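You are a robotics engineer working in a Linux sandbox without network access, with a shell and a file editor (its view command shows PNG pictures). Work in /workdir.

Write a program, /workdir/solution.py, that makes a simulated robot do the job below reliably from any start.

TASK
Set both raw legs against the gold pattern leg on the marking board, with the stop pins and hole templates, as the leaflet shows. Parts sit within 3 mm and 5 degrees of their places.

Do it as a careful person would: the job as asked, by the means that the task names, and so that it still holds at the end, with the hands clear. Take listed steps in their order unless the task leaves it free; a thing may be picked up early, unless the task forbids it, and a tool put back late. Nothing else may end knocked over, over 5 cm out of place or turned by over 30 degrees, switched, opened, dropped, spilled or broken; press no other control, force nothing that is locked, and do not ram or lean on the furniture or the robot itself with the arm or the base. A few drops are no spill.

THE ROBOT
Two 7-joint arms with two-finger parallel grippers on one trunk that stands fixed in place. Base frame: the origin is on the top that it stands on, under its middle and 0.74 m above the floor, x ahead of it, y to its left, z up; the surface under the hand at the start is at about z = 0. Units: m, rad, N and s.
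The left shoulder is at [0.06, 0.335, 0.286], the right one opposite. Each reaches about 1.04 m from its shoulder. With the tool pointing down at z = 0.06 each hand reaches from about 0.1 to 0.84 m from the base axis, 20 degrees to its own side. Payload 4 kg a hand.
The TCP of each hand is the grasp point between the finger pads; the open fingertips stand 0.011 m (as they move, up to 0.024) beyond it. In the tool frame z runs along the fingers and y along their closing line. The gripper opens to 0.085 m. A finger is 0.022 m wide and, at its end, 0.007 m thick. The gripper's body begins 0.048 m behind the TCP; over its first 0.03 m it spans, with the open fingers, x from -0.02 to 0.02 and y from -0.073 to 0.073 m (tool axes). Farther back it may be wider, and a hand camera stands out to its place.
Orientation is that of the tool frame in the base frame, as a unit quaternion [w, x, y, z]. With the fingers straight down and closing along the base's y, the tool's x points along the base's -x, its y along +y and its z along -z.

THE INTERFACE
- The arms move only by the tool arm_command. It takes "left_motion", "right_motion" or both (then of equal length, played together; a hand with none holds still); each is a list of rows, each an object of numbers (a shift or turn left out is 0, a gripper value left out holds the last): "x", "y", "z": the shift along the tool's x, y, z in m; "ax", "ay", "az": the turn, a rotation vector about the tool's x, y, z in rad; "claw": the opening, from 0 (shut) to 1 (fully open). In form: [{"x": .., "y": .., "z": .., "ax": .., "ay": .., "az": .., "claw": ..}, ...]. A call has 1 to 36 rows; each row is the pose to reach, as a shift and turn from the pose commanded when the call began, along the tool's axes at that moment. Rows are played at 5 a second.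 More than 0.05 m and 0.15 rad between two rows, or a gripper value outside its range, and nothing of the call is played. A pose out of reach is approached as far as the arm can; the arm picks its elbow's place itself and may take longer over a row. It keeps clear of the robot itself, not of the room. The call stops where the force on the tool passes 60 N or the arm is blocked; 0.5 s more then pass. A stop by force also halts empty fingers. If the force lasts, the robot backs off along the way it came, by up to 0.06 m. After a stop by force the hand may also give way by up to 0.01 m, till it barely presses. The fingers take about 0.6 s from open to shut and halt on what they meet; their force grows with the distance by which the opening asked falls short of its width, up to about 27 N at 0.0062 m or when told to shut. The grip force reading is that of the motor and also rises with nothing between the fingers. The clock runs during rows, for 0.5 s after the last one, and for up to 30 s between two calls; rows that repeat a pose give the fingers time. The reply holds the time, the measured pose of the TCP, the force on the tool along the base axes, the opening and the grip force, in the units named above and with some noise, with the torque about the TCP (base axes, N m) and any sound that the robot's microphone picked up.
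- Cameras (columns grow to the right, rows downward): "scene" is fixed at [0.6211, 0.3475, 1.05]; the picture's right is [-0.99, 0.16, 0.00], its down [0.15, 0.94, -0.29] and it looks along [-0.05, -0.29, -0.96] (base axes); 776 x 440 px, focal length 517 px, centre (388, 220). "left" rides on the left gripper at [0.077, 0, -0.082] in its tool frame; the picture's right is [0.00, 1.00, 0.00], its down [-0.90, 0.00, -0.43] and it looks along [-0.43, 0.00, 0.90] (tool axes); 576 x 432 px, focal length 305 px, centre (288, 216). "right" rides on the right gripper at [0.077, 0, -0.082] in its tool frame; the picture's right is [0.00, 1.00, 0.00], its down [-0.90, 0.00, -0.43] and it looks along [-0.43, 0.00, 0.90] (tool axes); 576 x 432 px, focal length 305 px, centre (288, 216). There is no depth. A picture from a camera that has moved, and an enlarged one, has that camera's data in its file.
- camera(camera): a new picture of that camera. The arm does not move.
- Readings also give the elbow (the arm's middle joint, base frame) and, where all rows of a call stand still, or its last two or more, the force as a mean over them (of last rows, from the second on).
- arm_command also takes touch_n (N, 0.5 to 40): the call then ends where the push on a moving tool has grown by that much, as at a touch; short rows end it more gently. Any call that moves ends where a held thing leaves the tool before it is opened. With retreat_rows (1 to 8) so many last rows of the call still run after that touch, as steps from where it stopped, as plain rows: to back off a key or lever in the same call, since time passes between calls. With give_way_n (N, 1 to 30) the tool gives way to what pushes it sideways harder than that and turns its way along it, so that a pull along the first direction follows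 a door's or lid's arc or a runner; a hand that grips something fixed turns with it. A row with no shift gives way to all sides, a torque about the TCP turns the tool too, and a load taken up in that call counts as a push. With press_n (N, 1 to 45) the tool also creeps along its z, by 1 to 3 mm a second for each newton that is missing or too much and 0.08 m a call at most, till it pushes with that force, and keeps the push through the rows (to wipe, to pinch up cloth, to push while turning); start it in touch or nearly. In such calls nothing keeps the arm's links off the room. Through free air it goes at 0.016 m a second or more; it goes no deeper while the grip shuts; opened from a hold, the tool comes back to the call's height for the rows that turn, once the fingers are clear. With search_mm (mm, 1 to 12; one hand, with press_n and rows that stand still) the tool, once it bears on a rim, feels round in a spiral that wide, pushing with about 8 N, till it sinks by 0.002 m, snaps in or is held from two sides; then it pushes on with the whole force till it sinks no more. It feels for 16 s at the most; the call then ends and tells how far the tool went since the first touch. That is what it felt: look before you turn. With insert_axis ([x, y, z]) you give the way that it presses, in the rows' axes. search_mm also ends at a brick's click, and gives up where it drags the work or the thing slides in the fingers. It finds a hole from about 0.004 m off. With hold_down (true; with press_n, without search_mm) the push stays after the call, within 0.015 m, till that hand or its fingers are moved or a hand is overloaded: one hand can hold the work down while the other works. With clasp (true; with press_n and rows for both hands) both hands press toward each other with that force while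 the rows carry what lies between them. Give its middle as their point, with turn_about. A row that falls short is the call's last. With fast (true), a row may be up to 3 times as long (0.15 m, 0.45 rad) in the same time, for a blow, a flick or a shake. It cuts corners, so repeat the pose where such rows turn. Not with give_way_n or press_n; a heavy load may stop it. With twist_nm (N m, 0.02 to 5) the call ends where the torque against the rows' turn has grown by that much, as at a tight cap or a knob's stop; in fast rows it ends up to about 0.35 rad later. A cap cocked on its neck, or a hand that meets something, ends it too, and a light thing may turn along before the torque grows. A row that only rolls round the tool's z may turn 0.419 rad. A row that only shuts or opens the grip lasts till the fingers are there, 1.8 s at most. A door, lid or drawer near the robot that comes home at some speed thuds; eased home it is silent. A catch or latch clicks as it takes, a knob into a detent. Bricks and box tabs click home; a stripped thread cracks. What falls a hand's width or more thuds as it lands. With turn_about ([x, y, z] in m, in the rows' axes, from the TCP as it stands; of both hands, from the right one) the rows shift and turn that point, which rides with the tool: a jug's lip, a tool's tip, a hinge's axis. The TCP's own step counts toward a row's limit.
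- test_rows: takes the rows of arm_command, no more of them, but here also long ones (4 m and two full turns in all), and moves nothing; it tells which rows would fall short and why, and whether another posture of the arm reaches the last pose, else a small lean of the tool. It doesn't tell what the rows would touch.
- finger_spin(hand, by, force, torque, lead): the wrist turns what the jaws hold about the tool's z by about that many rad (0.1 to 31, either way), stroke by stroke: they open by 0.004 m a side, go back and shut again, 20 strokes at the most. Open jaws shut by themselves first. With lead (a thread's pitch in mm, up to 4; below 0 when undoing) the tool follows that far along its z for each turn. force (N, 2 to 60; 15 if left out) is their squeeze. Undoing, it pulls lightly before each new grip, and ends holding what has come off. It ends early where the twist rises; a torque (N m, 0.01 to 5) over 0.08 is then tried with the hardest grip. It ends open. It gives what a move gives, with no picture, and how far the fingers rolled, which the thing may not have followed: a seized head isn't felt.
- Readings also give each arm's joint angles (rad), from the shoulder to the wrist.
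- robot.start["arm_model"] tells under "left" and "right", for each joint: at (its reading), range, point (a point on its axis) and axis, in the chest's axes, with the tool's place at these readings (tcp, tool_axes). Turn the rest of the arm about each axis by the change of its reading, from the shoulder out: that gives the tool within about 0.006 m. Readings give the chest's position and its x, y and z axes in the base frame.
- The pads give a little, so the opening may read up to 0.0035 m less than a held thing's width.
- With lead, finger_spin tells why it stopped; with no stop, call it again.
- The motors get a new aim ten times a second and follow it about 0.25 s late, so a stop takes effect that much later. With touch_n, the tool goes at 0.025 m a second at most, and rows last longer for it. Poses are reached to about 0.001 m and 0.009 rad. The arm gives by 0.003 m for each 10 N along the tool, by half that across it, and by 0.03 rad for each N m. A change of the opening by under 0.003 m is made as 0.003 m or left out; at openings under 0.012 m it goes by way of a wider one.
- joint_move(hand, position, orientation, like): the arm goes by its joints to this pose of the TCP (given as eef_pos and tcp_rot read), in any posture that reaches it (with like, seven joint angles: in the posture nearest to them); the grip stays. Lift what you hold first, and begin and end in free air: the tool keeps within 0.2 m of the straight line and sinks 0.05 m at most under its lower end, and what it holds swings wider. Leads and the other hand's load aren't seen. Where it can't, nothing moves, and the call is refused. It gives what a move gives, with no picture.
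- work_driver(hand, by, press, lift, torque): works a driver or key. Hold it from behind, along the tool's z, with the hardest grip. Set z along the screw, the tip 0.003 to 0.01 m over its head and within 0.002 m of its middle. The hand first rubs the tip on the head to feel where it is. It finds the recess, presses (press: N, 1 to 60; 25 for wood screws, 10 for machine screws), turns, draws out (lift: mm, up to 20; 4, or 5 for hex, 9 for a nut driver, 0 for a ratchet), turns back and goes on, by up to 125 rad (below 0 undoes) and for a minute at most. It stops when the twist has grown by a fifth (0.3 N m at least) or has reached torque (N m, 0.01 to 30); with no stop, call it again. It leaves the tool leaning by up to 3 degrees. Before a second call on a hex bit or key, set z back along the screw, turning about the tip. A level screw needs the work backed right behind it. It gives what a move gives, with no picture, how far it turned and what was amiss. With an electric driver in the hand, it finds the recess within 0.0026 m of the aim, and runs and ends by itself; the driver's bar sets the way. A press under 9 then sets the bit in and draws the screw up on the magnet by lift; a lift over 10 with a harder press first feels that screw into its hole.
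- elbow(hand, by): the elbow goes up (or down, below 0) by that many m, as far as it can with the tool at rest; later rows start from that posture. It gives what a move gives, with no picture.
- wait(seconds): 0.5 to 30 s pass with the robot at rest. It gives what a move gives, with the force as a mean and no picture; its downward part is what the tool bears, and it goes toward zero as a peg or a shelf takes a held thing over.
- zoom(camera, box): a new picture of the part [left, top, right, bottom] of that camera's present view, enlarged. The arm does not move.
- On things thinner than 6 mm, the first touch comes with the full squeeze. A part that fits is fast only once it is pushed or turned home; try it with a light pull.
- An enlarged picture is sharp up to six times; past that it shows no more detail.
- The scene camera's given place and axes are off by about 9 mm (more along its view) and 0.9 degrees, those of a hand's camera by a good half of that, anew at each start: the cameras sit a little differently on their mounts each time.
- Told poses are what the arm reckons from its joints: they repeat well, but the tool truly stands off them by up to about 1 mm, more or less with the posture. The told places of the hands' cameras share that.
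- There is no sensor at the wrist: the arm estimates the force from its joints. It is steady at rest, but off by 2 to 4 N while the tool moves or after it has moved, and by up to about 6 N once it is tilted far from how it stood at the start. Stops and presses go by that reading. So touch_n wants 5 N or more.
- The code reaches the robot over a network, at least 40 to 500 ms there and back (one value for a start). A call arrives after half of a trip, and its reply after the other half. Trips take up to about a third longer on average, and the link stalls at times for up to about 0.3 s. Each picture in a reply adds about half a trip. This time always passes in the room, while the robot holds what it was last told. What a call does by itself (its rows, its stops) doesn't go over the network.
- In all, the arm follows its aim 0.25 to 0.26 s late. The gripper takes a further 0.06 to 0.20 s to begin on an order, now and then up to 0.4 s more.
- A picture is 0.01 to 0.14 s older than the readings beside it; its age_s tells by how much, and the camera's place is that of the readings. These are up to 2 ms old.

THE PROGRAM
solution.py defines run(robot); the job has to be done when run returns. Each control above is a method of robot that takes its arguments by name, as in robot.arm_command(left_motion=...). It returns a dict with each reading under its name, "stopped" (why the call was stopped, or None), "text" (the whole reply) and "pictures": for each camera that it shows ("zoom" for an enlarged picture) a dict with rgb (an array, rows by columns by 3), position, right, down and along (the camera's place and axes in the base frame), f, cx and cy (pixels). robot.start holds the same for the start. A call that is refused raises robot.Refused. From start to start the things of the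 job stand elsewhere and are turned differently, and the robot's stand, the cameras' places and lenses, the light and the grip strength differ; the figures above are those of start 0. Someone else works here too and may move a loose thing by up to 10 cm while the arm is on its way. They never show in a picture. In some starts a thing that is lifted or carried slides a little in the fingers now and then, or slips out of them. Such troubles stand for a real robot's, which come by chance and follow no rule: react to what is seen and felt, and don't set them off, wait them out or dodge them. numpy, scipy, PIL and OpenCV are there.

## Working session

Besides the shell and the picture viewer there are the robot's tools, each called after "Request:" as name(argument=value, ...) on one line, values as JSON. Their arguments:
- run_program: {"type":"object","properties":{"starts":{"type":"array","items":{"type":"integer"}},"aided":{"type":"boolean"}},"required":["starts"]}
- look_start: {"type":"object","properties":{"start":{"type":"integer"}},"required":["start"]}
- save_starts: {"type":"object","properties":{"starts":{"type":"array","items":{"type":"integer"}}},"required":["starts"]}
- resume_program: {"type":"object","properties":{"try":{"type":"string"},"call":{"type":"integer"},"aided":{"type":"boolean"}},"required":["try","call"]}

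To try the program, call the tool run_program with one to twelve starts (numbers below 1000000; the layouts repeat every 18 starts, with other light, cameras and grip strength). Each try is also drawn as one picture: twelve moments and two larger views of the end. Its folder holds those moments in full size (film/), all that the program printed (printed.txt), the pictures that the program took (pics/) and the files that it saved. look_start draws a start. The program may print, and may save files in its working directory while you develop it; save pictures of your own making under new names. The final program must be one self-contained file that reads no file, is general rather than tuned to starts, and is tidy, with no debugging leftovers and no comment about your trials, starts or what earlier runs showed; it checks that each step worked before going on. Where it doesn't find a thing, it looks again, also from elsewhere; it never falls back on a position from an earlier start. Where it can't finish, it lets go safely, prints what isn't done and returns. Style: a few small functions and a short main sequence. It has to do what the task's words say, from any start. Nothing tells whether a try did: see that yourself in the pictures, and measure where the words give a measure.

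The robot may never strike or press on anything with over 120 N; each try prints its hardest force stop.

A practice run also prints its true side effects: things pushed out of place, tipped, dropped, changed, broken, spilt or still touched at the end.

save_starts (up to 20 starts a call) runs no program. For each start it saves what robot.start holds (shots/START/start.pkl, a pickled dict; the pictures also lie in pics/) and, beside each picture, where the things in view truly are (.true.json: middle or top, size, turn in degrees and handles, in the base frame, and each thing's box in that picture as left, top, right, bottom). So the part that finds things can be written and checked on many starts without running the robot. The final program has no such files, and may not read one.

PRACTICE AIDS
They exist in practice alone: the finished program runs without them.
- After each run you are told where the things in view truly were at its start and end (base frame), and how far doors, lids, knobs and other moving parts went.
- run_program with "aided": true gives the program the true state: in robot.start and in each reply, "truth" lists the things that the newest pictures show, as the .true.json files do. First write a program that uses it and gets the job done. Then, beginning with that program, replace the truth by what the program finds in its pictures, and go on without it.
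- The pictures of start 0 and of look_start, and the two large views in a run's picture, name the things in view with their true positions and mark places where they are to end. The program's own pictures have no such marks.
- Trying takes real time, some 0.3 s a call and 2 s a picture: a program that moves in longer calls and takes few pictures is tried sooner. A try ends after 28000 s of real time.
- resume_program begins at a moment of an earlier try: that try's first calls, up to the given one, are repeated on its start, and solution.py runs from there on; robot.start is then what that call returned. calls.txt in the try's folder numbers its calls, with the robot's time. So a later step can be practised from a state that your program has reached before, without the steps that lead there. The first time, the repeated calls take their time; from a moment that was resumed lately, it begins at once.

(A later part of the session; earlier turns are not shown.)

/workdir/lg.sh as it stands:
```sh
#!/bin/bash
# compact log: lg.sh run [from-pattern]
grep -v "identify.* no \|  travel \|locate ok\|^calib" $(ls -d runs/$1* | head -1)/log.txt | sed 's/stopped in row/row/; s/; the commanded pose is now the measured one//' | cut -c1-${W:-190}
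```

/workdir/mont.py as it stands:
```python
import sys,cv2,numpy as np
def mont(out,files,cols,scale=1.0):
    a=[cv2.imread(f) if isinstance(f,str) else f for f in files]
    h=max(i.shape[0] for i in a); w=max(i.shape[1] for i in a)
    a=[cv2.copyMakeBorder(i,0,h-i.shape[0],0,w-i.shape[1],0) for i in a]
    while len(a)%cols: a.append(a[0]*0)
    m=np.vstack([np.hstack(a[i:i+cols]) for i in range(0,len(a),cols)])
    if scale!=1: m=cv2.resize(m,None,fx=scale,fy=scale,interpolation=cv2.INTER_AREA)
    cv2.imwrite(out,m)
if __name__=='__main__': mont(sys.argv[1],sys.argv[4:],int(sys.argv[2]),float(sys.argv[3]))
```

```bash
cd /workdir && W=230 ./lg.sh 019_start12 | sed -n 30,130p
```

```text
      #190 [454.7 239.9 166.9] F [-0.4, -0.8, -0.6] gap 25.6 
      #191 [454.5 240.1 167.1] F [-1.2, -0.5, -0.1] gap 16.0 
      #193 [451.3 238.7 199.5] F [-0.7, -0.3, -0.5] gap 0.0 STOP row 7 (left hand): the held thing left the tool
  !! travel the raw leg slipped out of the fingers 
  !! put the raw leg slipped out of the fingers 
Trying again: the raw leg slipped out of the fingers
      #194 [451.2 238.8 199.5] F [-0.4, -0.5, -0.1] gap 25.9 
SEAT gold pattern leg YES [-0.2  0.2  0.4] mm [-0.  -0.   0.1] deg p78:0.84 p79:0.86
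    identify raw leg [471. 286.  15.] p80/81 OK raw leg [492.5 313.9  88.9] yaw 2.6 tilt 0.0[FALSE err [  4. -38.  41.] y-161 t90] [0.77 0.73 0.72 0.71]
CHOOSE left raw leg direct left raw leg [492.5 313.9  88.9] yaw 2.6 tilt 0.0 cost 5.9 tilt 15/15 w16 cpu 0.3
      #206 [433.1 269.7 320.7] F [0.3, -0.3, -1.2] gap 25.9 
      #211 [475.5 271.2 200.9] F [0.9, -0.3, 1.1] gap 25.9 
      #214 [466.4 271.8 167.3] F [1.3, -0.3, 1.2] gap 25.9 
      #215 [466.4 271.5 167.3] F [1.1, -0.6, 1.0] gap 0.0 
  !! take the fingers missed the raw leg p85:0.40 p86:0.56
Trying again: the fingers missed the raw leg
      #216 [466.4 271.5 167.3] F [0.8, -0.7, 1.1] gap 25.9 
SEAT gold pattern leg YES [ 0.1 -0.1 -0.4] mm [-0.   0.1  0.2] deg p87:0.85 p88:0.91
    identify raw leg [470. 287.  15.] p89/91 OK raw leg [491.8 312.6  88.9] yaw 2.7 tilt 0.0[FALSE err [  3. -39.  41.] y-161 t90] [0.65 0.65 0.63 0.63]
CHOOSE left raw leg direct left raw leg [491.5 311.7  88.9] yaw 2.2 tilt 0.0 cost 5.9 tilt 15/15 w16 cpu 0.3
      #229 [387.3 190.1 320.5] F [0.1, 0.0, -1.5] gap 25.9 
      #233 [475.4 271.4 201.6] F [0.4, -2.0, -0.2] gap 25.9 
      #236 [466.3 271.  166.4] F [-0.4, -0.1, 0.4] gap 25.9 
      #237 [466.3 270.9 166.4] F [-0.3, -0.1, 0.4] gap 0.0 
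  !! take the fingers missed the raw leg p95:0.43 p96:0.56
Trying again: the fingers missed the raw leg
      #238 [466.3 270.9 166.4] F [-0.4, 0.1, 0.4] gap 25.9 
SEAT gold pattern leg YES [ 0.  -0.1 -0.2] mm [-0.   0.1  0.1] deg p97:0.84 p98:0.91
    identify raw leg [469. 287.  15.] p99/101 OK raw leg [492.1 312.5  88.9] yaw 2.7 tilt 0.0[FALSE err [  3. -39.  41.] y-161 t90] [0.64 0.64 0.63 0.63]
CHOOSE left raw leg direct left raw leg [491.5 312.   88.9] yaw 2.2 tilt 0.0 cost 5.9 tilt 15/15 w16 cpu 0.3
      #251 [387.8 189.8 320.7] F [0.1, 0.1, -0.7] gap 25.9 
      #255 [476.8 270.6 201.2] F [0.6, 0.3, 0.2] gap 25.9 
      #258 [466.3 271.2 167.1] F [0.2, -1.6, 0.3] gap 25.9 
      #259 [466.4 271.3 167.2] F [0.2, -1.7, 0.3] gap 0.0 
  !! take the fingers missed the raw leg p105:0.41 p106:0.57
Trying again: the fingers missed the raw leg
      #260 [466.4 271.3 167.1] F [0.6, -1.6, 0.2] gap 25.9 
SEAT gold pattern leg YES [ 0.1 -0.1 -0.3] mm [-0.   0.1  0.2] deg p107:0.85 p108:0.91
    identify raw leg [469. 287.  15.] p109/111 OK raw leg [491.9 312.7  88.9] yaw 2.8 tilt 0.0[FALSE err [  3. -39.  41.] y-161 t90] [0.65 0.65 0.64 0.64]
CHOOSE left raw leg direct left raw leg [491.6 312.1  88.9] yaw 2.4 tilt 0.0 cost 5.9 tilt 15/15 w16 cpu 0.2
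      #273 [387.2 190.4 320.7] F [0.4, 0.1, -1.4] gap 25.9 
      #278 [476.  271.7 200.4] F [-0.6, -0.2, 0.4] gap 25.9 
      #281 [466.3 271.2 167.8] F [1.1, 0.3, 1.0] gap 25.9 
      #282 [466.4 271.2 167.8] F [1.3, 0.4, 1.0] gap 0.0 
  !! take the fingers missed the raw leg p115:0.43 p116:0.55
Trying again: the fingers missed the raw leg
      #283 [466.4 271.2 167.8] F [1.2, 0.3, 0.8] gap 25.9 
SEAT gold pattern leg YES [ 0.1 -0.1 -0.3] mm [-0.   0.1  0.1] deg p117:0.85 p118:0.91
    identify raw leg [470. 287.  15.] p119/121 OK raw leg [491.8 312.6  88.9] yaw 2.7 tilt 0.0[FALSE err [  3. -39.  41.] y-161 t90] [0.65 0.65 0.64 0.64]
CHOOSE left raw leg direct left raw leg [491.7 312.3  88.9] yaw 2.4 tilt 0.0 cost 5.9 tilt 15/15 w16 cpu 0.3
      #297 [387.1 191.1 320.1] F [-0.4, -0.2, -0.4] gap 25.9 
      #301 [475.2 270.8 200.5] F [1.0, -0.8, 1.1] gap 25.9 
      #304 [466.1 270.9 167.8] F [0.4, -1.0, 0.7] gap 25.9 
      #305 [466.2 270.9 167.9] F [0.3, -1.1, 0.6] gap 0.0 
  !! take the fingers missed the raw leg p125:0.43 p126:0.56
Trying again: the fingers missed the raw leg
      #306 [466.2 270.9 167.9] F [0.5, -1.1, 0.6] gap 25.9 
SEAT gold pattern leg YES [ 0.1 -0.1 -0.2] mm [-0.   0.1  0.2] deg p127:0.85 p128:0.92
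    identify raw leg [470. 287.  15.] p129/131 OK raw leg [492.1 312.6  88.9] yaw 2.5 tilt 0.0[FALSE err [  3. -39.  41.] y-161 t90] [0.64 0.64 0.63 0.63]
CHOOSE left raw leg direct left raw leg [491.5 312.2  88.9] yaw 2.3 tilt 0.0 cost 5.9 tilt 15/15 w16 cpu 0.3
      #319 [387.2 189.5 321. ] F [-0.1, 0.1, -1.0] gap 25.9 
      #323 [475.2 271.6 201.7] F [0.3, -0.1, 1.0] gap 25.9 
      #326 [466.6 270.  167. ] F [0.5, -0.8, 0.4] gap 25.9 
      #327 [466.7 269.9 167.1] F [0.8, -0.5, 0.3] gap 0.0 
  !! take the fingers missed the raw leg p135:0.41 p136:0.56
Trying again: the fingers missed the raw leg
      #328 [466.7 270.  167.1] F [0.7, -0.6, 0.3] gap 25.9 
SEAT gold pattern leg YES [ 0.1 -0.1 -0.2] mm [-0.   0.1  0.1] deg p137:0.85 p138:0.91
    identify raw leg [470. 286.  15.] p139/141 OK raw leg [491.8 312.9  88.9] yaw 2.7 tilt 0.0[FALSE err [  3. -39.  41.] y-161 t90] [0.65 0.65 0.65 0.65]
CHOOSE left raw leg direct left raw leg [491.6 311.9  88.9] yaw 2.3 tilt 0.0 cost 5.9 tilt 15/15 w16 cpu 0.3
      #342 [386.8 190.8 320.8] F [0.5, 0.7, -0.8] gap 25.9 
      #346 [475.  271.2 201.9] F [0.7, -0.6, 0.5] gap 25.9 
      #349 [465.8 271.1 167. ] F [0.5, -0.5, 1.2] gap 25.9 
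      #350 [465.9 270.9 167.2] F [0.4, -0.8, 0.0] gap 0.0 
  !! take the fingers missed the raw leg p145:0.42 p146:0.55
Trying again: the fingers missed the raw leg
      #351 [465.9 270.9 167.1] F [1.3, -0.7, 0.7] gap 25.9 
SEAT gold pattern leg YES [ 0.1 -0.1 -0.3] mm [-0.   0.1  0.1] deg p147:0.85 p148:0.91
    identify raw leg [469. 286.  15.] p149/151 OK raw leg [491.7 312.8  88.9] yaw 2.7 tilt 0.0[FALSE err [  3. -39.  41.] y-161 t90] [0.66 0.66 0.65 0.65]
CHOOSE left raw leg direct left raw leg [491.6 311.9  88.9] yaw 2.4 tilt 0.0 cost 5.9 tilt 15/15 w16 cpu 0.3
      #364 [386.7 190.5 320.8] F [0.3, 0.0, -2.3] gap 25.9 
      #368 [474.8 271.3 201.8] F [0.5, -2.0, 1.2] gap 25.9 
      #371 [466.7 271.  167.1] F [0.2, 0.1, -0.2] gap 25.9 
      #372 [466.7 271.  167.1] F [0.0, 0.0, -0.2] gap 0.0 
  !! take the fingers missed the raw leg p155:0.46 p156:0.56
Trying again: the fingers missed the raw leg
      #373 [466.7 271.  167.1] F [0.1, 0.3, -0.3] gap 25.9 
SEAT gold pattern leg YES [ 0.2 -0.  -0.1] mm [-0.   0.1  0.1] deg p157:0.86 p158:0.91
    identify raw leg [470. 287.  15.] p159/161 OK raw leg [492.  312.7  88.9] yaw 2.7 tilt 0.0[FALSE err [  3. -39.  41.] y-161 t90] [0.65 0.65 0.65 0.65]
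CHOOSE left raw leg direct left raw leg [491.3 312.2  88.9] yaw 2.3 tilt 0.0 cost 5.9 tilt 15/15 w16 cpu 0.2
      #387 [387.1 190.4 320.8] F [0.2, 0.8, -0.9] gap 25.9 
      #391 [475.4 271.8 201.4] F [-0.3, 0.8, -0.7] gap 25.9 
      #394 [466.5 271.1 167.3] F [0.5, -0.7, 0.3] gap 25.9 
      #395 [466.6 271.  167.4] F [-0.3, -0.3, -0.2] gap 0.0 
  !! take the fingers missed the raw leg p165:0.44 p166:0.54
Trying again: the fingers missed the raw leg
      #396 [466.6 271.1 167.3] F [-0.2, -0.3, -0.1] gap 25.9 
SEAT gold pattern leg YES [ 0.1 -0.1 -0.4] mm [-0.   0.1  0.2] deg p167:0.85 p168:0.90
    identify raw leg [469. 286.  15.] p169/171 OK raw leg [491.6 313.   88.9] yaw 2.7 tilt 0.0[FALSE err [  3. -39.  41.] y-161 t90] [0.66 0.65 0.61 0.56]
CHOOSE left raw leg direct left raw leg [491.3 312.   88.9] yaw 2.3 tilt 0.0 cost 5.9 tilt 15/15 w16 cpu 0.3
      #409 [386.7 190.9 320.9] F [0.3, 0.2, -1.2] gap 25.9 
```

```bash
cd /workdir && sed -n 56,80p runs/019_start0/log.txt | cut -c1-260; cat sh.py; python3 sh.py 019_start12 80 81 85 86 c=2
```

```text
  travel right [372. -40. 320.] tilt 30 elbow 39 j [ 1.4  0.3  0.4  1.6  0.4  1.4 -1.8] t 276.4 call 116 cpu 0.0
    locate ok gold pattern leg [ 348.5 -119.4   88.9] yaw 76.1 tilt 0.0 [ 0.8 -0.1 -0. ] mm [-0.  0. -0.] deg p54:0.93 [TRUE err [ 1.  1. -0.] y76 t0]
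    locate ok pin block [322.4  69.5  11. ] yaw -0.0 tilt 0.0 [ 1.   0.2 -0. ] mm [0.  0.  0.1] deg p54:0.89 [TRUE err [ 2. -0. -0.] y180 t0]
CHOOSE gold pattern leg direct left gold pattern leg [ 348.5 -119.4   88.9] yaw 76.1 tilt 0.0 cost 3.7 tilt 0/0 w16 cpu 0.1
      #119 [ 341.  -310.5  402.2] F [0.0, 0.1, -0.1] gap 85.3 STOP stopped in row 10 (right hand): the arm was blocked (upper arm on something outside); the commanded pose is now the measured one
  !! travel the arm did not get there 
  !! take the arm did not get there 
Trying again: the arm did not get there
      #120 [ 60.4 580.1 435.7] F [1.4, -1.5, 1.1] gap 26.4 
      #122 [ 337.9 -312.5  399.3] F [0.8, -1.0, -0.3] gap 85.3 STOP stopped in row 2 (right hand): the arm was blocked (upper arm on something outside); the commanded pose is now the measured one
  !! travel the arm did not get there 
  travel left [ 60. 580. 435.] tilt 0 elbow 5 j [-1.6 -0.2  0.   1.6  0.   1.7  0. ] t 291.9 call 123 cpu 0.0
  travel right [358. -78. 321.] tilt 30 elbow 6 j [ 1.3 -0.   0.3  2.   0.6  1.  -1.3] t 298.2 call 125 cpu 0.0
    locate ok gold pattern leg [ 348.5 -119.4   88.9] yaw 76.1 tilt 0.0 [0. 0. 0.] mm [-0. -0.  0.] deg p55:0.93 [TRUE err [ 2.  1. -0.] y76 t0]
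    locate ok hole template [371.3 288.3  11. ] yaw 70.9 tilt 0.0 [ 1.4  0.9 -0. ] mm [0.  0.  0.4] deg p55:0.86 [TRUE err [ 3. -1. -0.] y71 t0]
    locate ok stop pin [446.1 149.8  28. ] yaw 173.4 tilt 0.0 [ 1.5  0.3 -0. ] mm [ 0. -0.  0.] deg p55:0.83 [TRUE err [ 2. -1. -0.] y-88 t0]
    locate ok stop pin [334.6 189.   28. ] yaw -157.0 tilt 0.0 [ 1.2  0.8 -0. ] mm [0.  0.  5.9] deg p55:0.86 [TRUE err [ 3.  0. -0.] y48 t0]
CHOOSE gold pattern leg direct left gold pattern leg [ 348.5 -119.4   88.9] yaw 76.1 tilt 0.0 cost 3.7 tilt 0/0 w16 cpu 0.1
      #128 [ 342.1 -310.7  402.3] F [0.9, -0.5, -0.8] gap 85.3 STOP stopped in row 10 (right hand): the arm was blocked (upper arm on something outside); the commanded pose is now the measured one
  !! travel the arm did not get there 
  !! take the arm did not get there 
Trying again: the arm did not get there
      #129 [ 60.2 579.9 435.4] F [0.3, -1.4, 1.1] gap 26.4 
      #131 [ 338.5 -312.8  399.6] F [0.5, 0.0, 0.3] gap 85.3 STOP stopped in row 2 (right hand): the arm was blocked (upper arm on something outside); the commanded pose is now the measured one
  !! travel the arm did not get there 
import sys
from dev import *
a=sys.argv; o=dict(x.split('=') for x in a if '=' in x)
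show(a[1],[int(x) for x in a[2:] if '=' not in x],int(o.get('c',3)),float(o.get('s',1)),plain='p' in o)
```

View /workdir/v/a.png

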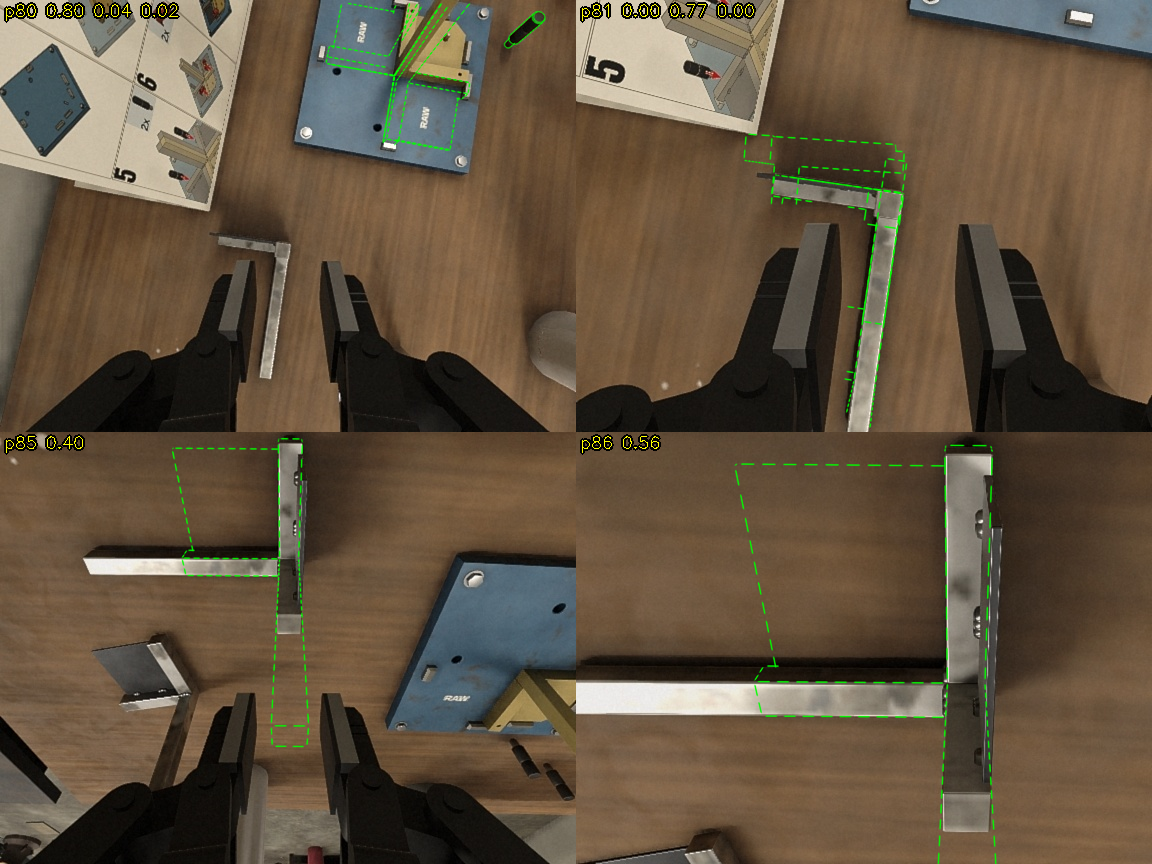

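View /workdir/runs/019_start0/film.png

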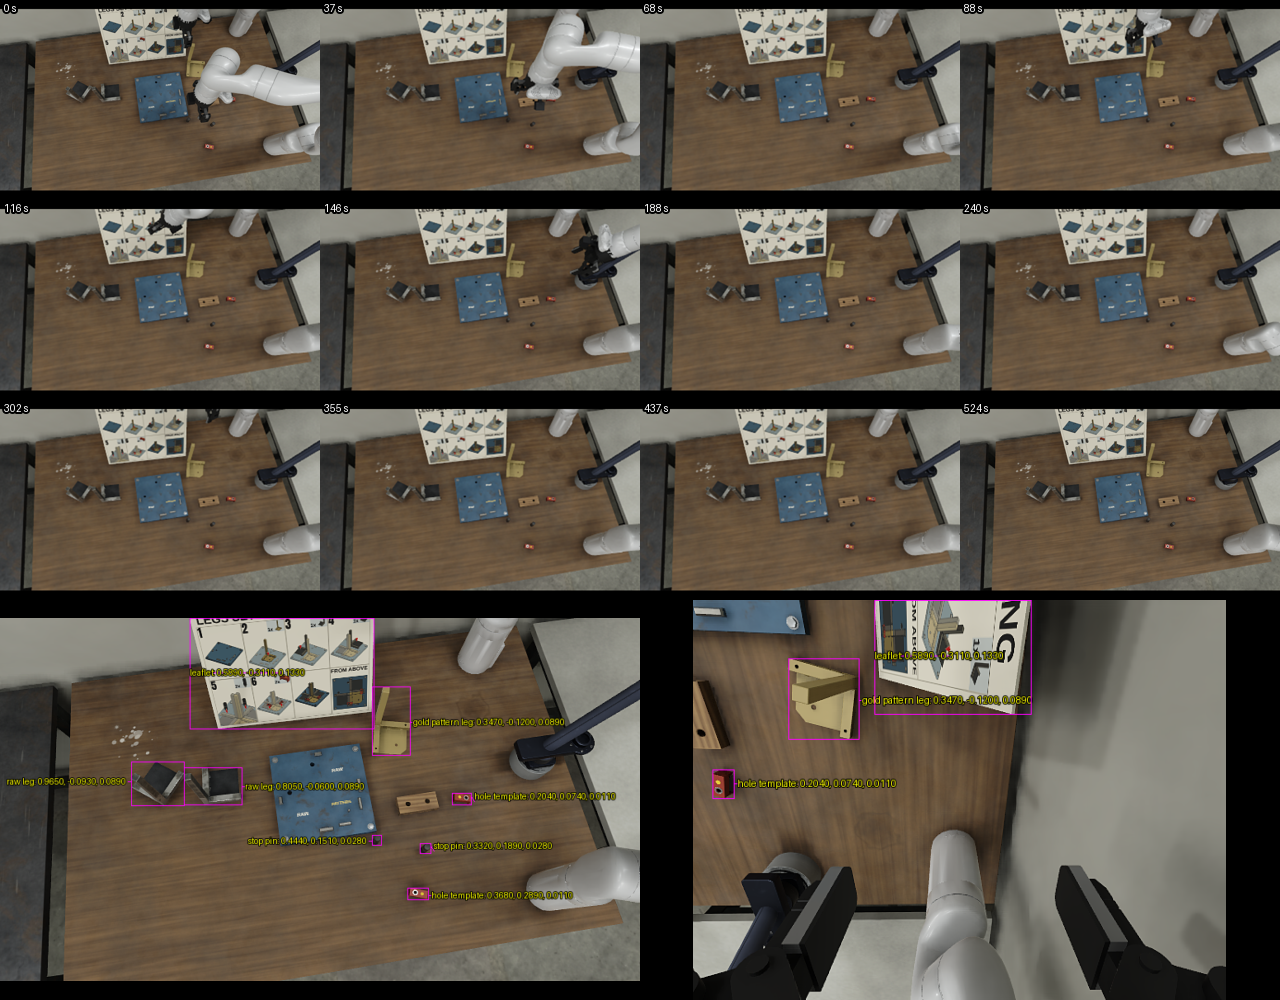

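```bash
cd /workdir && W=200 ./lg.sh 019_start6 | grep -v "^SEAT.*YES\|gap 2[56]\.[0-9] $" | sed -n 9,175p
```

```text
    identify raw leg [172.  58.  15.] p33/34 OK raw leg [177.9  59.4  88.9] yaw 13.9 tilt 0.0[TRUE err [ 1. -1. -0.] y14 t0] [0.74 0.74 0.73 0.43]
    identify raw leg [395. 133.  15.] p33/35 OK raw leg [391.4 142.9  88.9] yaw 38.2 tilt 0.0[TRUE err [ 0. -0. -0.] y38 t0] [0.63 0.63 0.63 0.61]
CHOOSE gold pattern leg direct right gold pattern leg [ 433.3 -350.9   88.9] yaw -18.8 tilt 0.0 cost 4.6 tilt 0/0 w16 cpu 0.2
      #121 [ 383.7 -369.2  169.7] F [-0.5, 2.3, 2.1] gap 16.0 
      #125 [ 320.  -158.6  217.8] F [1.8, 0.9, 0.3] gap 0.0 STOP row 8 (right hand): the held thing left the tool
  !! travel the gold pattern leg slipped out of the fingers 
  !! put the gold pattern leg slipped out of the fingers 
Trying again: the gold pattern leg slipped out of the fingers
    identify gold pattern leg [ 354. -200.   31.] p51/52 OK gold pattern leg [ 393.6 -245.4   63.8] yaw 117.8 tilt 90.0[TRUE err [ 2. -0. -0.] y48 t90] [0.9 0.9 0.9 0.9]
CHOOSE gold pattern leg detour to gold pattern leg [  87.9 -557.3   88.9] yaw -3.2 tilt 0.0 right gold pattern leg [ 392.9 -244.3   64.4] yaw -68.7 tilt 90.5 cost 29.5 tilt 31/60 w16 cpu 1.2
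      #147 [ 405.6 -203.5   43.9] F [1.2, -0.7, 0.0] gap 16.0 
    sight load [-7.9  0.1 -4.9] mm [0.  2.5 0.3] deg board [0. 0. 0.] mm [0. 0. 0.] deg to go [  8.2   0.4 -16.6] mm [-0.1 -2.5 -0.4] deg p59:0.61 [TRUE err [-4.  0.  1.] y-2 t5]
      #158 [  70.9 -596.3   84.2] F [0.1, 1.1, -8.4] gap 16.0 
    sight load [ 0.7  0.1 -1. ] mm [0.3 2.6 0.2] deg board [0. 0. 0.] mm [0. 0. 0.] deg to go [-1.1  0.2 -7.4] mm [-0.3 -2.5 -0.3] deg p61:0.76 [TRUE err [-0. -1.  0.] y-3 t3]
      #161 [  65.9 -595.6   79. ] F [0.5, 0.6, -8.2] gap 16.0 
      #162 [  66.2 -595.8   80. ] F [0.9, 0.5, -8.3] gap 16.0 
      #163 [  65.9 -595.3   76.2] F [0.5, -1.1, 3.5] gap 16.0 
CHOOSE gold pattern leg direct right gold pattern leg [  87.9 -557.3   88.9] yaw -3.2 tilt 0.0 cost 5.3 tilt 15/15 w16 cpu 0.3
    locate LOST gold pattern leg [  87.9 -557.3   88.9] yaw -3.2 tilt 0.0 [0. 0. 0.] mm [0. 0. 0.] deg p63:0.08 p64:0.05 [FALSE err [ 66. -31.  -0.] y-15 t0]
  !! take the gold pattern leg is not where it was p63:0.08 p64:0.05
Trying again: the gold pattern leg is not where it was
    identify gold pattern leg [   4. -520.   15.] p65/66 OK gold pattern leg [  23.2 -525.3   88.9] yaw -15.1 tilt 0.0[TRUE err [ 1.  1. -0.] y-15 t0] [0.82 0.82 0.82 0.82]
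    locate LOST pin block [ 329.8 -415.5   11. ] yaw 82.9 tilt 0.0 [0. 0. 0.] mm [-0.  0. -0.] deg p67:0.43 [TRUE err [ 3.  1. -0.] y-97 t0]
CHOOSE gold pattern leg direct right gold pattern leg [  24.4 -525.7   88.9] yaw -15.3 tilt 0.0 cost 5.4 tilt 15/15 w16 cpu 0.4
      #192 [ -23.6 -545.6  171.9] F [0.1, 2.1, 1.7] gap 16.0 
    sight load [ 3.   3.3 -0.5] mm [ 1.1 -0.2 -0.1] deg board [ 0.  -0.4  0.3] mm [ 0.1 -0.1  0. ] deg to go [ -2.6  -3.5 -29.6] mm [-1.1  0.   0.3] deg p74:0.86 [TRUE err [ 1. -1. -0.] y180 t1]
      #202 [ 289.8 -157.9  205.1] F [-0.7, 2.4, -6.0] gap 16.0 
    sight load [ 0.   0.3 -0. ] mm [ 0.1 -0.1  0.1] deg board [-0.2 -0.5  0.1] mm [ 0.1 -0.1  0.1] deg to go [ -0.7  -0.6 -17.3] mm [-0.1  0.1 -0.2] deg p76:0.88 [TRUE err [ 2. -1.  0.] y-180 t0]
      #205 [ 289.4 -158.2  200.4] F [0.0, 2.3, -7.2] gap 16.0 
      #206 [ 289.6 -158.2  200.7] F [-0.1, 2.6, -8.2] gap 16.0 
      #207 [ 289.5 -158.6  188.3] F [1.1, 1.2, -5.5] gap 16.0 STOP row 10 (right hand): the force on the tool changed by as much as was asked; the commanded pose now lies on the row's line, as far alo
CHOOSE left raw leg direct left raw leg [177.4  61.   88.9] yaw 14.5 tilt 0.0 cost 5.3 tilt 15/15 w16 cpu 0.3
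      #231 [159.3  14.9 167.4] F [0.7, -1.2, 0.7] gap 16.0 
      #234 [271.3 -86.6 221. ] F [-0.7, -1.7, -0.9] gap 0.0 STOP row 6 (left hand): the held thing left the tool
  !! travel the raw leg slipped out of the fingers 
  !! put the raw leg slipped out of the fingers 
Trying again: the raw leg slipped out of the fingers
SEAT left raw leg NO [-0.3  0.1  1.1] mm [-0.2  0.  -0.1] deg p86:0.38 p87:0.24
    identify raw leg [233. -65.  31.] p86/88 OK raw leg [226.  -18.1 104.9] yaw 67.7 tilt 0.0[TRUE err [-7.  2. -4.] y67 t5] [0.57 0.56 0.53 0.53]
CHOOSE left raw leg direct left raw leg [224.9 -18.1 106.3] yaw 67.9 tilt 1.2 cost 4.7 tilt 15/15 w16 cpu 0.1
      #253 [255.  -53.  215.7] F [0.1, -1.2, 3.6] gap 26.0 STOP row 3 (left hand): the force on the tool changed by as much as was asked; the commanded pose now lies on the row's line, as far along as
  !! take the fingers met something on their way p92:0.70 p93:0.50
Trying again: the fingers met something on their way
SEAT left raw leg NO [-1.   0.2  0.7] mm [-0.3 -0.6 -0.1] deg p96:0.38 p97:0.23
    identify raw leg [230. -42.  31.] p96/98 OK raw leg [231.3 -19.8 109. ] yaw 67.2 tilt 4.4[TRUE err [-2.  0. -0.] y67 t5] [0.74 0.74 0.41 0.41]
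CHOOSE left raw leg direct left raw leg [231.3 -19.7 110.3] yaw 67.2 tilt 4.2 cost 5.5 tilt 16/15 w16 cpu 0.1
      #273 [264.1 -63.  182.8] F [3.1, -1.3, 1.2] gap 16.0 
    sight load [-0.2 -1.1  1. ] mm [-0.4 -0.3  0.1] deg board [-2.1  0.4  0.6] mm [ 0.1 -0.2  0.1] deg to go [  5.3  -6.4 -31. ] mm [ 0.4  0.2 -0.1] deg p105:0.83 [TRUE err [-1.  0. -0.] y90 t0]
      #279 [ 286.4 -118.3  199.9] F [0.1, -1.5, -5.3] gap 16.0 
    sight load [0.3 0.1 0.3] mm [-0.1 -0.1  0. ] deg board [-1.8  0.5  0.3] mm [ 0.1 -0.2  0.1] deg to go [  3.2  -3.  -17.1] mm [ 0.   0.1 -0.1] deg p107:0.83 [TRUE err [-0.  0.  0.] y90 t0]
      #282 [ 286.7 -117.1  195.4] F [-0.9, -2.0, -5.6] gap 16.0 
      #283 [ 289.4 -121.7  195.6] F [-0.5, -1.5, -7.1] gap 16.0 
      #284 [ 289.7 -121.3  183. ] F [1.2, -2.2, 4.1] gap 16.0 
CHOOSE far raw leg direct right raw leg [392.4 142.5  88.9] yaw 37.8 tilt 0.0 cost 6.1 tilt 15/15 w16 cpu 0.2
      #309 [378.3  94.9 166.9] F [-2.1, 0.5, 1.1] gap 16.0 
    sight load [ 1.8  1.3 -1.6] mm [ 0.3 -0.3 -0.2] deg board [-0.4  0.6  0.9] mm [-0.1 -0.1  0.1] deg to go [-10.2   6.3 -28.3] mm [-0.2  0.2 -0. ] deg p116:0.92 [TRUE err [-0.  0. -1.] y-90 t0]
      #315 [ 321.2 -153.   201.9] F [0.1, 0.2, -6.1] gap 16.0 
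    sight load [-0.   0.1  0.7] mm [0.1 0.2 0. ] deg board [-0.7  0.4  0.9] mm [ 0.1 -0.2  0.1] deg to go [ -4.1   3.6 -17.4] mm [ 0.1 -0.2  0.1] deg p118:0.92 [TRUE err [ 0. -0. -1.] y-90 t0]
      #318 [ 320.  -152.7  197.6] F [0.8, -0.9, -5.7] gap 16.0 
      #319 [ 316.6 -150.7  197.8] F [0.3, -1.3, -6.8] gap 16.0 
      #320 [ 316.4 -150.1  183. ] F [-2.7, -1.6, 3.4] gap 16.0 
CHOOSE left stop pin direct left stop pin [ 246.8 -437.9   28. ] yaw -173.0 tilt 0.0 cost 4.8 tilt 30/30 w16 cpu 0.7
      #346 [ 245.  -431.8   58.9] F [-0.3, -0.4, 1.1] gap 16.0 
    sight load [-1.2 -2.2 -1. ] mm [-1.4  1.  -0.1] deg board [-1.2  0.4  0.1] mm [ 0.1 -0.   0.2] deg to go [ -6.8   2.9 -36.1] mm [ 1.3 -1.2  0.4] deg p127:0.71 [TRUE err [-1. -1. -1.] y116 t0]
      #352 [315.3 -59.9  83.6] F [-0.6, -1.2, 1.2] gap 16.0 
    sight load [0.3 0.5 0.5] mm [0.1 0.  0.1] deg board [-1.5  0.5  0.3] mm [-0.1 -0.1  0.2] deg to go [ -4.1   0.5 -21.7] mm [-0.1 -0.  -0.3] deg p129:0.71 [TRUE err [-1. -1. -1.] y117 t2]
      #355 [314.2 -58.8  79.4] F [-0.4, -0.6, 0.9] gap 16.0 
      #356 [312.2 -59.6  79.6] F [0.4, -1.1, 0.1] gap 16.0 
      #357 [312.7 -59.6  75. ] F [1.5, -0.5, 0.6] gap 16.0 STOP row 8 (left hand): the force on the tool changed by as much as was asked; the commanded pose now lies on the row's line, as far along as
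      #358 [311.1 -58.9  87.8] F [-1.2, -0.2, -0.5] gap 16.0 
    sight load [-0.  -0.1 -0.2] mm [-0.1  0.   0. ] deg board [-1.5  0.7  0.2] mm [ 0.1 -0.1  0.2] deg to go [  0.4  -0.4 -25.8] mm [ 0.  -0.2 -0.2] deg p131:0.71 [TRUE err [-1. -1. -1.] y117 t2]
      #361 [315.1 -59.5  84.1] F [-1.9, 0.5, 0.3] gap 16.0 
    sight load [ 0.1 -0.3  0.2] mm [ 0.2 -0.   0.2] deg board [-1.6  0.2  0.3] mm [-0.1 -0.1  0.2] deg to go [ -3.8   0.  -22.1] mm [-0.4 -0.2 -0.4] deg p133:0.70 [TRUE err [-1. -1. -1.] y117 t2]
      #364 [314.6 -59.2  78.9] F [-0.5, -0.2, -0.4] gap 16.0 
      #365 [311.7 -59.5  79.9] F [-0.2, -0.6, -0.1] gap 16.0 
      #366 [311.4 -60.   61.1] F [-2.7, -0.5, 9.0] gap 16.0 
CHOOSE far stop pin direct left stop pin [ 325.5 -441.4   35.8] yaw 174.0 tilt 1.3 cost 4.7 tilt 30/30 w16 cpu 0.3
      #399 [ 324.2 -434.2   65.5] F [-1.4, 0.2, 2.2] gap 16.0 
    sight load [0.4 1.6 0.6] mm [ 1.3 -0.6  0. ] deg board [-1.8  0.9  0.4] mm [ 0.2 -0.   0.3] deg to go [ -2.1  -7.5 -35.3] mm [-1.   0.7  0.3] deg p142:0.77 [TRUE err [-1.  0. -1.] y-121 t1]
      #407 [ 378.5 -123.1   83.6] F [-0.3, 0.2, -0.6] gap 16.0 
    sight load [-0.3 -0.5  0.6] mm [-0.2  0.1 -0. ] deg board [-2.   0.5  0.3] mm [0.2 0.1 0.3] deg to go [ -0.4  -3.6 -22.7] mm [ 0.1 -0.  -0.1] deg p144:0.77 [TRUE err [-1. -0. -1.] y-121 t0]
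      #410 [ 377.8 -123.3   78.3] F [0.2, 0.2, -0.6] gap 16.0 
      #411 [ 378.1 -125.4   78.3] F [0.3, -1.0, -0.4] gap 16.0 
      #412 [ 378.2 -127.1   59.5] F [-2.2, 0.4, 3.8] gap 16.0 
    locate LOST hole template [ 192.2 -446.4   11. ] yaw 169.7 tilt 0.0 [0. 0. 0.] mm [-0.  0.  0.] deg p147:0.43 [TRUE err [ 1. -1.  0.] y170 t0]
    locate LOST hole template [ 192.2 -446.4   11. ] yaw 169.7 tilt 0.0 [0. 0. 0.] mm [-0.  0.  0.] deg p148:0.21 [TRUE err [ 1. -1.  0.] y170 t0]
    identify hole template [ 188. -460.   11.] p147/149 OK hole template [ 191.2 -445.    11. ] yaw -10.1 tilt 0.0[TRUE err [0. 0. 0.] y170 t0] [0.51 0.51 0.49 0.49]
CHOOSE near hole template detour to hole template [227.8  33.7  11. ] yaw 82.9 tilt 0.0 right hole template [ 374.2 -557.7   11. ] yaw 110.3 tilt 0.0 cost 20.5 tilt 15/15 w18 cpu 1.6
      #440 [ 379.4 -558.1   35.5] F [0.5, 0.6, 0.8] gap 18.1 
  !! sight_in the hole template does not sit in the fingers as it should p155:0.33
  !! put the hole template does not sit in the fingers as it should p155:0.33
Trying again: the hole template does not sit in the fingers as it should
      #454 [ 379.2 -558.    35.2] F [-0.6, 1.2, 6.3] gap 18.1 
      #455 [ 379.1 -557.8   35.2] F [0.1, 1.6, 1.3] gap 18.1 STOP row 2 (right hand): the force on the tool changed by as much as was asked; the commanded pose now lies on the row's line, as far along
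      #456 [ 379.8 -557.4   35.4] F [-0.1, 1.1, 0.7] gap 27.9 
    identify hole template [ 371. -560.   11.] p162/163 OK hole template [ 377.  -559.3   11. ] yaw 110.5 tilt 0.0[TRUE err [2. 1. 0.] y110 t0] [0.94 0.91 0.69 0.69]
CHOOSE near hole template detour to hole template [  70.  -166.9   11. ] yaw 14.7 tilt 0.0 left hole template [ 193.1 -446.2   11. ] yaw -10.8 tilt 0.0 cost 19.8 tilt 15/15 w18 cpu 1.5
      #481 [ 59.7 580.3 436.3] F [1.0, -0.9, -0.2] gap 28.3 
      #492 [ 193.3 -431.5   69.7] F [-0.5, -0.5, 1.8] gap 28.3 
      #495 [ 192.2 -441.    34.9] F [-0.5, -1.5, 0.9] gap 28.3 
      #496 [ 192.2 -441.    35.1] F [-0.3, -1.5, 0.7] gap 18.1 
    sight load [-0.1  0.4 -0.6] mm [0.5 0.1 0.3] deg board [0. 0. 0.] mm [ 0.  0. -0.] deg to go [  0.7  -0.2 -20.8] mm [-0.4 -0.1 -0.5] deg p170:0.63 [TRUE err [-1.  0. -1.] y-165 t0]
      #502 [  69.4 -162.    43.3] F [0.1, -1.7, 0.1] gap 18.1 
    sight load [-0.1 -0.3  0.2] mm [-0.1 -0.1  0.1] deg board [0. 0. 0.] mm [ 0.  0. -0.] deg to go [-0.1  0.1 -7.9] mm [0.  0.3 0. ] deg p172:0.63 [TRUE err [-1.  0. -1.] y-166 t1]
      #505 [  69.8 -162.3   39.4] F [0.3, -0.9, 0.1] gap 18.1 
      #506 [  69.  -161.6   39.3] F [0.0, -1.0, -0.1] gap 18.1 
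      #507 [  69.4 -163.    35.1] F [-1.1, 0.3, 7.4] gap 18.1 
      #508 [  69.4 -162.9   35.1] F [-0.5, -0.1, 0.0] gap 27.9 
CHOOSE near hole template direct left hole template [  70.  -166.9   11. ] yaw 14.7 tilt 0.0 cost 3.9 tilt 0/0 w41 cpu 0.2
      #513 [ 115.2 -108.5  320.5] F [1.9, -0.2, 1.8] gap 52.1 
      #518 [  70.  -167.5   66.2] F [-0.9, 0.9, -0.2] gap 52.1 
      #521 [  70.4 -168.2   30.4] F [0.8, -0.3, 1.0] gap 52.1 
      #522 [  70.2 -168.3   31.4] F [1.2, -0.3, 1.0] gap 41.6 
    sight load [ 0.7 -0.  -2.1] mm [0.2 1.4 0.8] deg board [-1.7  0.6  0.2] mm [-0.1 -0.1  0. ] deg to go [ -2.6   1.  -29.8] mm [-0.5 -1.4 -0.3] deg p179:0.72 [TRUE err [ 2. -1. -2.] y0 t0]
      #531 [ 212.8 -140.8   74. ] F [-0.3, -1.3, -0.9] gap 41.6 
    sight load [-0.2  0.3 -0.3] mm [0.2 0.1 0.2] deg board [-1.6  0.5 -0. ] mm [ 0.  -0.1  0.1] deg to go [ -0.2  -0.6 -18.2] mm [-0.1 -0.2 -0.4] deg p181:0.72 [TRUE err [ 1. -0. -3.] y0 t1]
      #534 [ 211.4 -141.1   68.8] F [-1.1, -1.3, -1.4] gap 41.6 
      #535 [ 212.8 -141.4   69.7] F [-1.1, -1.6, -0.8] gap 41.6 
      #536 [ 212.7 -141.1   60.3] F [0.8, -1.4, 0.8] gap 41.6 STOP row 10 (left hand): the force on the tool changed by as much as was asked; the commanded pose now lies on the row's line, as far alon
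      #537 [ 212.5 -141.4   78. ] F [-1.2, -0.2, -0.9] gap 41.6 
    sight load [0.3 0.2 0.1] mm [ 0.2 -0.1  0.2] deg board [-1.7  0.1  0.2] mm [ 0.2 -0.1  0.3] deg to go [ -0.5  -0.7 -22.2] mm [-0.4  0.2 -0.1] deg p183:0.71 [TRUE err [ 1. -0. -3.] y-1 t2]
      #540 [ 212.3 -141.8   73.3] F [0.0, -0.3, -1.1] gap 41.6 
    sight load [-0.4 -0.3 -0. ] mm [0.1 0.2 0.2] deg board [-1.7  0.   0.1] mm [ 0.2 -0.1  0.2] deg to go [  0.1   0.3 -17.5] mm [ 0.2 -0.  -0.3] deg p185:0.72 [TRUE err [ 2. -0. -2.] y0 t2]
      #543 [ 212.2 -141.8   69. ] F [0.3, -0.8, -0.4] gap 41.6 
      #544 [ 212.7 -141.3   70.2] F [0.6, -0.8, -0.6] gap 41.6 
      #545 [ 212.4 -140.8   60.6] F [1.2, -1.3, 1.2] gap 41.6 STOP row 11 (left hand): the force on the tool changed by as much as was asked; the commanded pose now lies on the row's line, as far alon
      #546 [ 212.6 -141.6   77.3] F [-0.9, -0.8, 0.6] gap 41.6 
    sight load [-0.2 -0.2  0.2] mm [ 0.1 -0.1  0.1] deg board [-1.9  0.3 -0.1] mm [ 0.  -0.1  0. ] deg to go [ -0.2   0.5 -21.9] mm [-0.4  0.3 -0.3] deg p187:0.72 [TRUE err [ 1. -0. -2.] y-1 t2]
      #549 [ 212.7 -140.7   74. ] F [0.1, -1.5, 0.6] gap 41.6 
    sight load [ 0.6  0.4 -0. ] mm [ 0.2 -0.2  0.1] deg board [-1.7  0.2  0.2] mm [ 0.1 -0.1  0.1] deg to go [ -0.5  -0.8 -18.3] mm [-0.2 -0.  -0.3] deg p189:0.71 [TRUE err [ 1. -0. -2.] y-1 t2]
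      #552 [ 212.  -141.5   68.8] F [1.1, -1.6, -0.4] gap 41.6 
      #553 [ 212.1 -141.6   69.7] F [2.0, -0.5, -1.1] gap 41.6 
      #554 [ 212.2 -140.9   60.4] F [-0.1, 0.3, -0.6] gap 41.6 STOP row 10 (left hand): the force on the tool changed by as much as was asked; the commanded pose now lies on the row's line, as far alo
      #555 [ 212.6 -142.1   77.7] F [0.0, -0.1, -1.3] gap 41.6 
    sight load [ 0.1 -0.  -0.5] mm [0.1 0.1 0.1] deg board [-1.6  0.1  0. ] mm [ 0.1 -0.1  0.2] deg to go [ -0.4   0.6 -21.8] mm [-0.1 -0.1  0. ] deg p191:0.72 [TRUE err [ 1.  0. -2.] y-1 t2]
      #558 [ 212.  -141.3   74.2] F [0.3, -0.2, -2.1] gap 41.6 
    sight load [-0.1  0.3  0.5] mm [ 0.1 -0.2  0.1] deg board [-1.8  0.1  0.3] mm [ 0.2 -0.1  0.2] deg to go [  0.4  -0.3 -18.4] mm [ 0.  -0.4 -0.1] deg p193:0.71 [TRUE err [ 1.  0. -2.] y-1 t2]
      #561 [ 212.7 -142.1   69.2] F [0.3, 0.4, -1.9] gap 41.6 
      #562 [ 212.  -141.3   68.7] F [0.0, 0.2, -1.8] gap 41.6 
      #563 [ 212.2 -140.9   60.4] F [0.2, 1.2, 1.9] gap 41.6 STOP row 9 (left hand): the force on the tool changed by as much as was asked; the commanded pose now lies on the row's line, as far along 
      #564 [ 211.6 -142.1   77.8] F [1.5, -1.3, -0.5] gap 41.6 
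  !! put the hole template does not go down p193:0.71
Trying again: the hole template does not go down
      #570 [  71.1 -167.7   33.8] F [0.0, 0.1, 2.2] gap 41.6 
      #571 [  71.7 -169.    33.6] F [-0.2, 0.0, 0.5] gap 41.6 STOP row 3 (left hand): the force on the tool changed by as much as was asked; the commanded pose now lies on the row's line, as far along
      #572 [  71.3 -168.3   33.6] F [-0.3, -1.2, -0.6] gap 52.1 
    identify hole template [  73. -175.   11.] p200/201 OK hole template [  69.9 -168.1   11. ] yaw -166.8 tilt 0.0[TRUE err [-1. -0.  0.] y-167 t0] [0.93 0.93 0.91 0.91]
CHOOSE near hole template direct left hole template [  69.5 -168.5   11. ] yaw -166.7 tilt 0.0 cost 3.3 tilt 0/0 w41 cpu 0.1
      #589 [ 134.6 -101.3  320.7] F [-0.3, -0.1, -0.3] gap 52.1 
      #594 [  70.  -168.4   65.8] F [1.4, -0.9, 1.0] gap 52.1 
      #597 [  70.  -168.    31.3] F [1.3, -1.3, 0.7] gap 52.1 
      #598 [  70.2 -168.5   31.4] F [1.8, -1.7, 0.7] gap 41.6 
    sight load [ 1.8  0.  -1.9] mm [0.3 1.1 0.5] deg board [-1.7  0.5  0.3] mm [-0.  -0.1  0.1] deg to go [ -3.7   0.2 -29.6] mm [-0.2 -1.4 -0.1] deg p208:0.82 [TRUE err [ 2.  0. -2.] y180 t0]
      #603 [ 211.1 -141.6   73.4] F [-0.1, 0.0, -1.4] gap 41.6 
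    sight load [-0.2  0.   0.1] mm [0.1 0.2 0.2] deg board [-1.7  0.3  0.1] mm [ 0.1 -0.1  0.2] deg to go [  0.2   0.  -18.2] mm [-0.1  0.1 -0.3] deg p210:0.82 [TRUE err [ 2.  0. -2.] y180 t2]
      #606 [ 211.2 -141.8   69. ] F [0.2, 0.7, -1.5] gap 41.6 
      #607 [ 211.2 -141.8   68.6] F [-0.2, 0.5, -1.7] gap 41.6 
      #608 [ 211.6 -141.4   53.6] F [1.1, 0.2, 3.2] gap 41.6 
      #609 [ 211.6 -141.4   53.6] F [1.2, -1.0, -0.4] gap 52.1 
CHOOSE right hole template direct right hole template [ 375.8 -560.    11. ] yaw 110.8 tilt 0.0 cost 5.4 tilt 0/0 w41 cpu 0.5
      #627 [ 339.9 -362.6  320.1] F [-0.1, 1.6, 0.4] gap 52.1 
      #632 [ 376.3 -559.6   67.1] F [0.9, 0.6, 0.3] gap 52.1 
      #635 [ 376.3 -559.4   30.7] F [-0.3, 1.6, 0.1] gap 52.1 
      #636 [ 376.3 -559.4   30.6] F [0.0, 1.8, 0.0] gap 41.6 
    sight load [ 2.1  0.6 -0. ] mm [ 0.9 -0.3  0. ] deg board [ 0.4 -0.4  0.1] mm [0.1 0.2 0.2] deg to go [ -1.9  -1.2 -32.1] mm [-0.8  0.5  0.3] deg p219:0.85 [TRUE err [ 1. -0.  0.] y90 t0]
      #643 [ 298.2 -227.3   71.1] F [0.9, 1.1, 0.2] gap 41.6 
    sight load [ 0.1  1.2 -1.8] mm [-0.6 -0.1 -0. ] deg board [-0.3 -0.3 -0. ] mm [ 0.1 -0.1 -0. ] deg to go [ -0.4  -0.4 -16.6] mm [ 0.5 -0.5 -0.4] deg p221:0.84 [TRUE err [ 1.  1. -1.] y90 t1]
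```

```bash
cd /workdir && sed -n 115,125p runs/019_start0/calls.txt | cut -c1-300; ls runs/019_start0 | grep -v "^p[0-9]"; cat dev.py
```

```text
115 273.6 s arm_command
116 276.4 s arm_command
117 276.8 s camera
118 280.6 s arm_command
119 283.5 s arm_command
120 285.6 s arm_command
121 288.5 s arm_command
122 289.8 s arm_command
123 291.9 s arm_command
124 295.0 s arm_command
125 298.2 s arm_command
calls.txt
film
film.png
fits.pk
log.txt
pics
printed.txt
solution.py
from lib import *
import lib,pickle,glob,time,json
from mont import mont
np.set_printoptions(precision=3,suppress=True,linewidth=170)
def rundir(run): return sorted(glob.glob('runs/%s*'%run),key=len)[0]
def load(f): return pickle.load(open(f,'rb'))
def draw(view,rgb,things,others=(),col=(0,255,0),scale=1):
    im=np.ascontiguousarray(rgb[:,:,::-1]); im=cv2.resize(im,None,fx=scale,fy=scale,interpolation=cv2.INTER_CUBIC)
    for th in things:
        b=view.outline(th,list(others)); s=th.kind.shape
        if not len(b): continue
        e=(view.pixels(apply(th.pose,s.at[b]+0.6*s.half[b]*[[[-1]],[[1]]]))+.5)*scale-.5
        for p,q in zip(*e): cv2.line(im,tuple((p*16).astype(int)),tuple((q*16).astype(int)),col,1,cv2.LINE_AA,4)
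    return im
def txt(im,t): cv2.putText(im,t,(4,16),0,0.55,(0,0,0),3); cv2.putText(im,t,(4,16),0,0.55,(0,255,255),1); return im
def desc(th):
    p=th.pose; return '%s %s yaw %.1f tilt %.1f'%(th.kind.name,(th.middle*1000).round(1),np.degrees(np.arctan2(p[1,0],p[0,0])),np.degrees(np.arccos(min(1,p[2,2]))))
KINDS={k.name:k for k in (GOLD,RAW,PIN,TEMPLATE,BLOCK,LEAFLET,BOARD,WALL,STAND)}
def rec(run,n):
    d=rundir(run); r=load('%s/p%03d.pk'%(d,n)); p=r['pic']; p['rgb']=cv2.imread('%s/p%03d.jpg'%(d,n))[:,:,::-1]
    v=View(p,r['mount'],r['wood'],Thing(hand_in_view(r['gap']),r['tool'])); v.rgb=p['rgb']
    return v,[Thing(KINDS[k],P) for k,P in r['things']]
def show(run,ns,cols=3,scale=1,out='v/a.png',plain=False):
    d=rundir(run); F=load(d+'/fits.pk'); ims=[]
    for n in ns:
        v,th=rec(run,n); fs=[f for f in F if f[0]==n]
        best={}
        for f in fs:
            key=(f[1],)+tuple((f[2][:2,3]/0.08).round())
            if key not in best or f[3]>best[key][3]: best[key]=f
        T=[Thing(KINDS[f[1]],f[2]) for f in best.values()]
        oth=[t for t in th if all(t.kind is not x.kind or norm(t.middle-x.middle)>0.02 for x in T)]
        ims.append(txt(draw(v,v.rgb,[] if plain else T,oth,scale=scale),'p%d '%n+' '.join('%.2f'%f[3] for f in best.values())))
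    mont(out,ims,cols)
```

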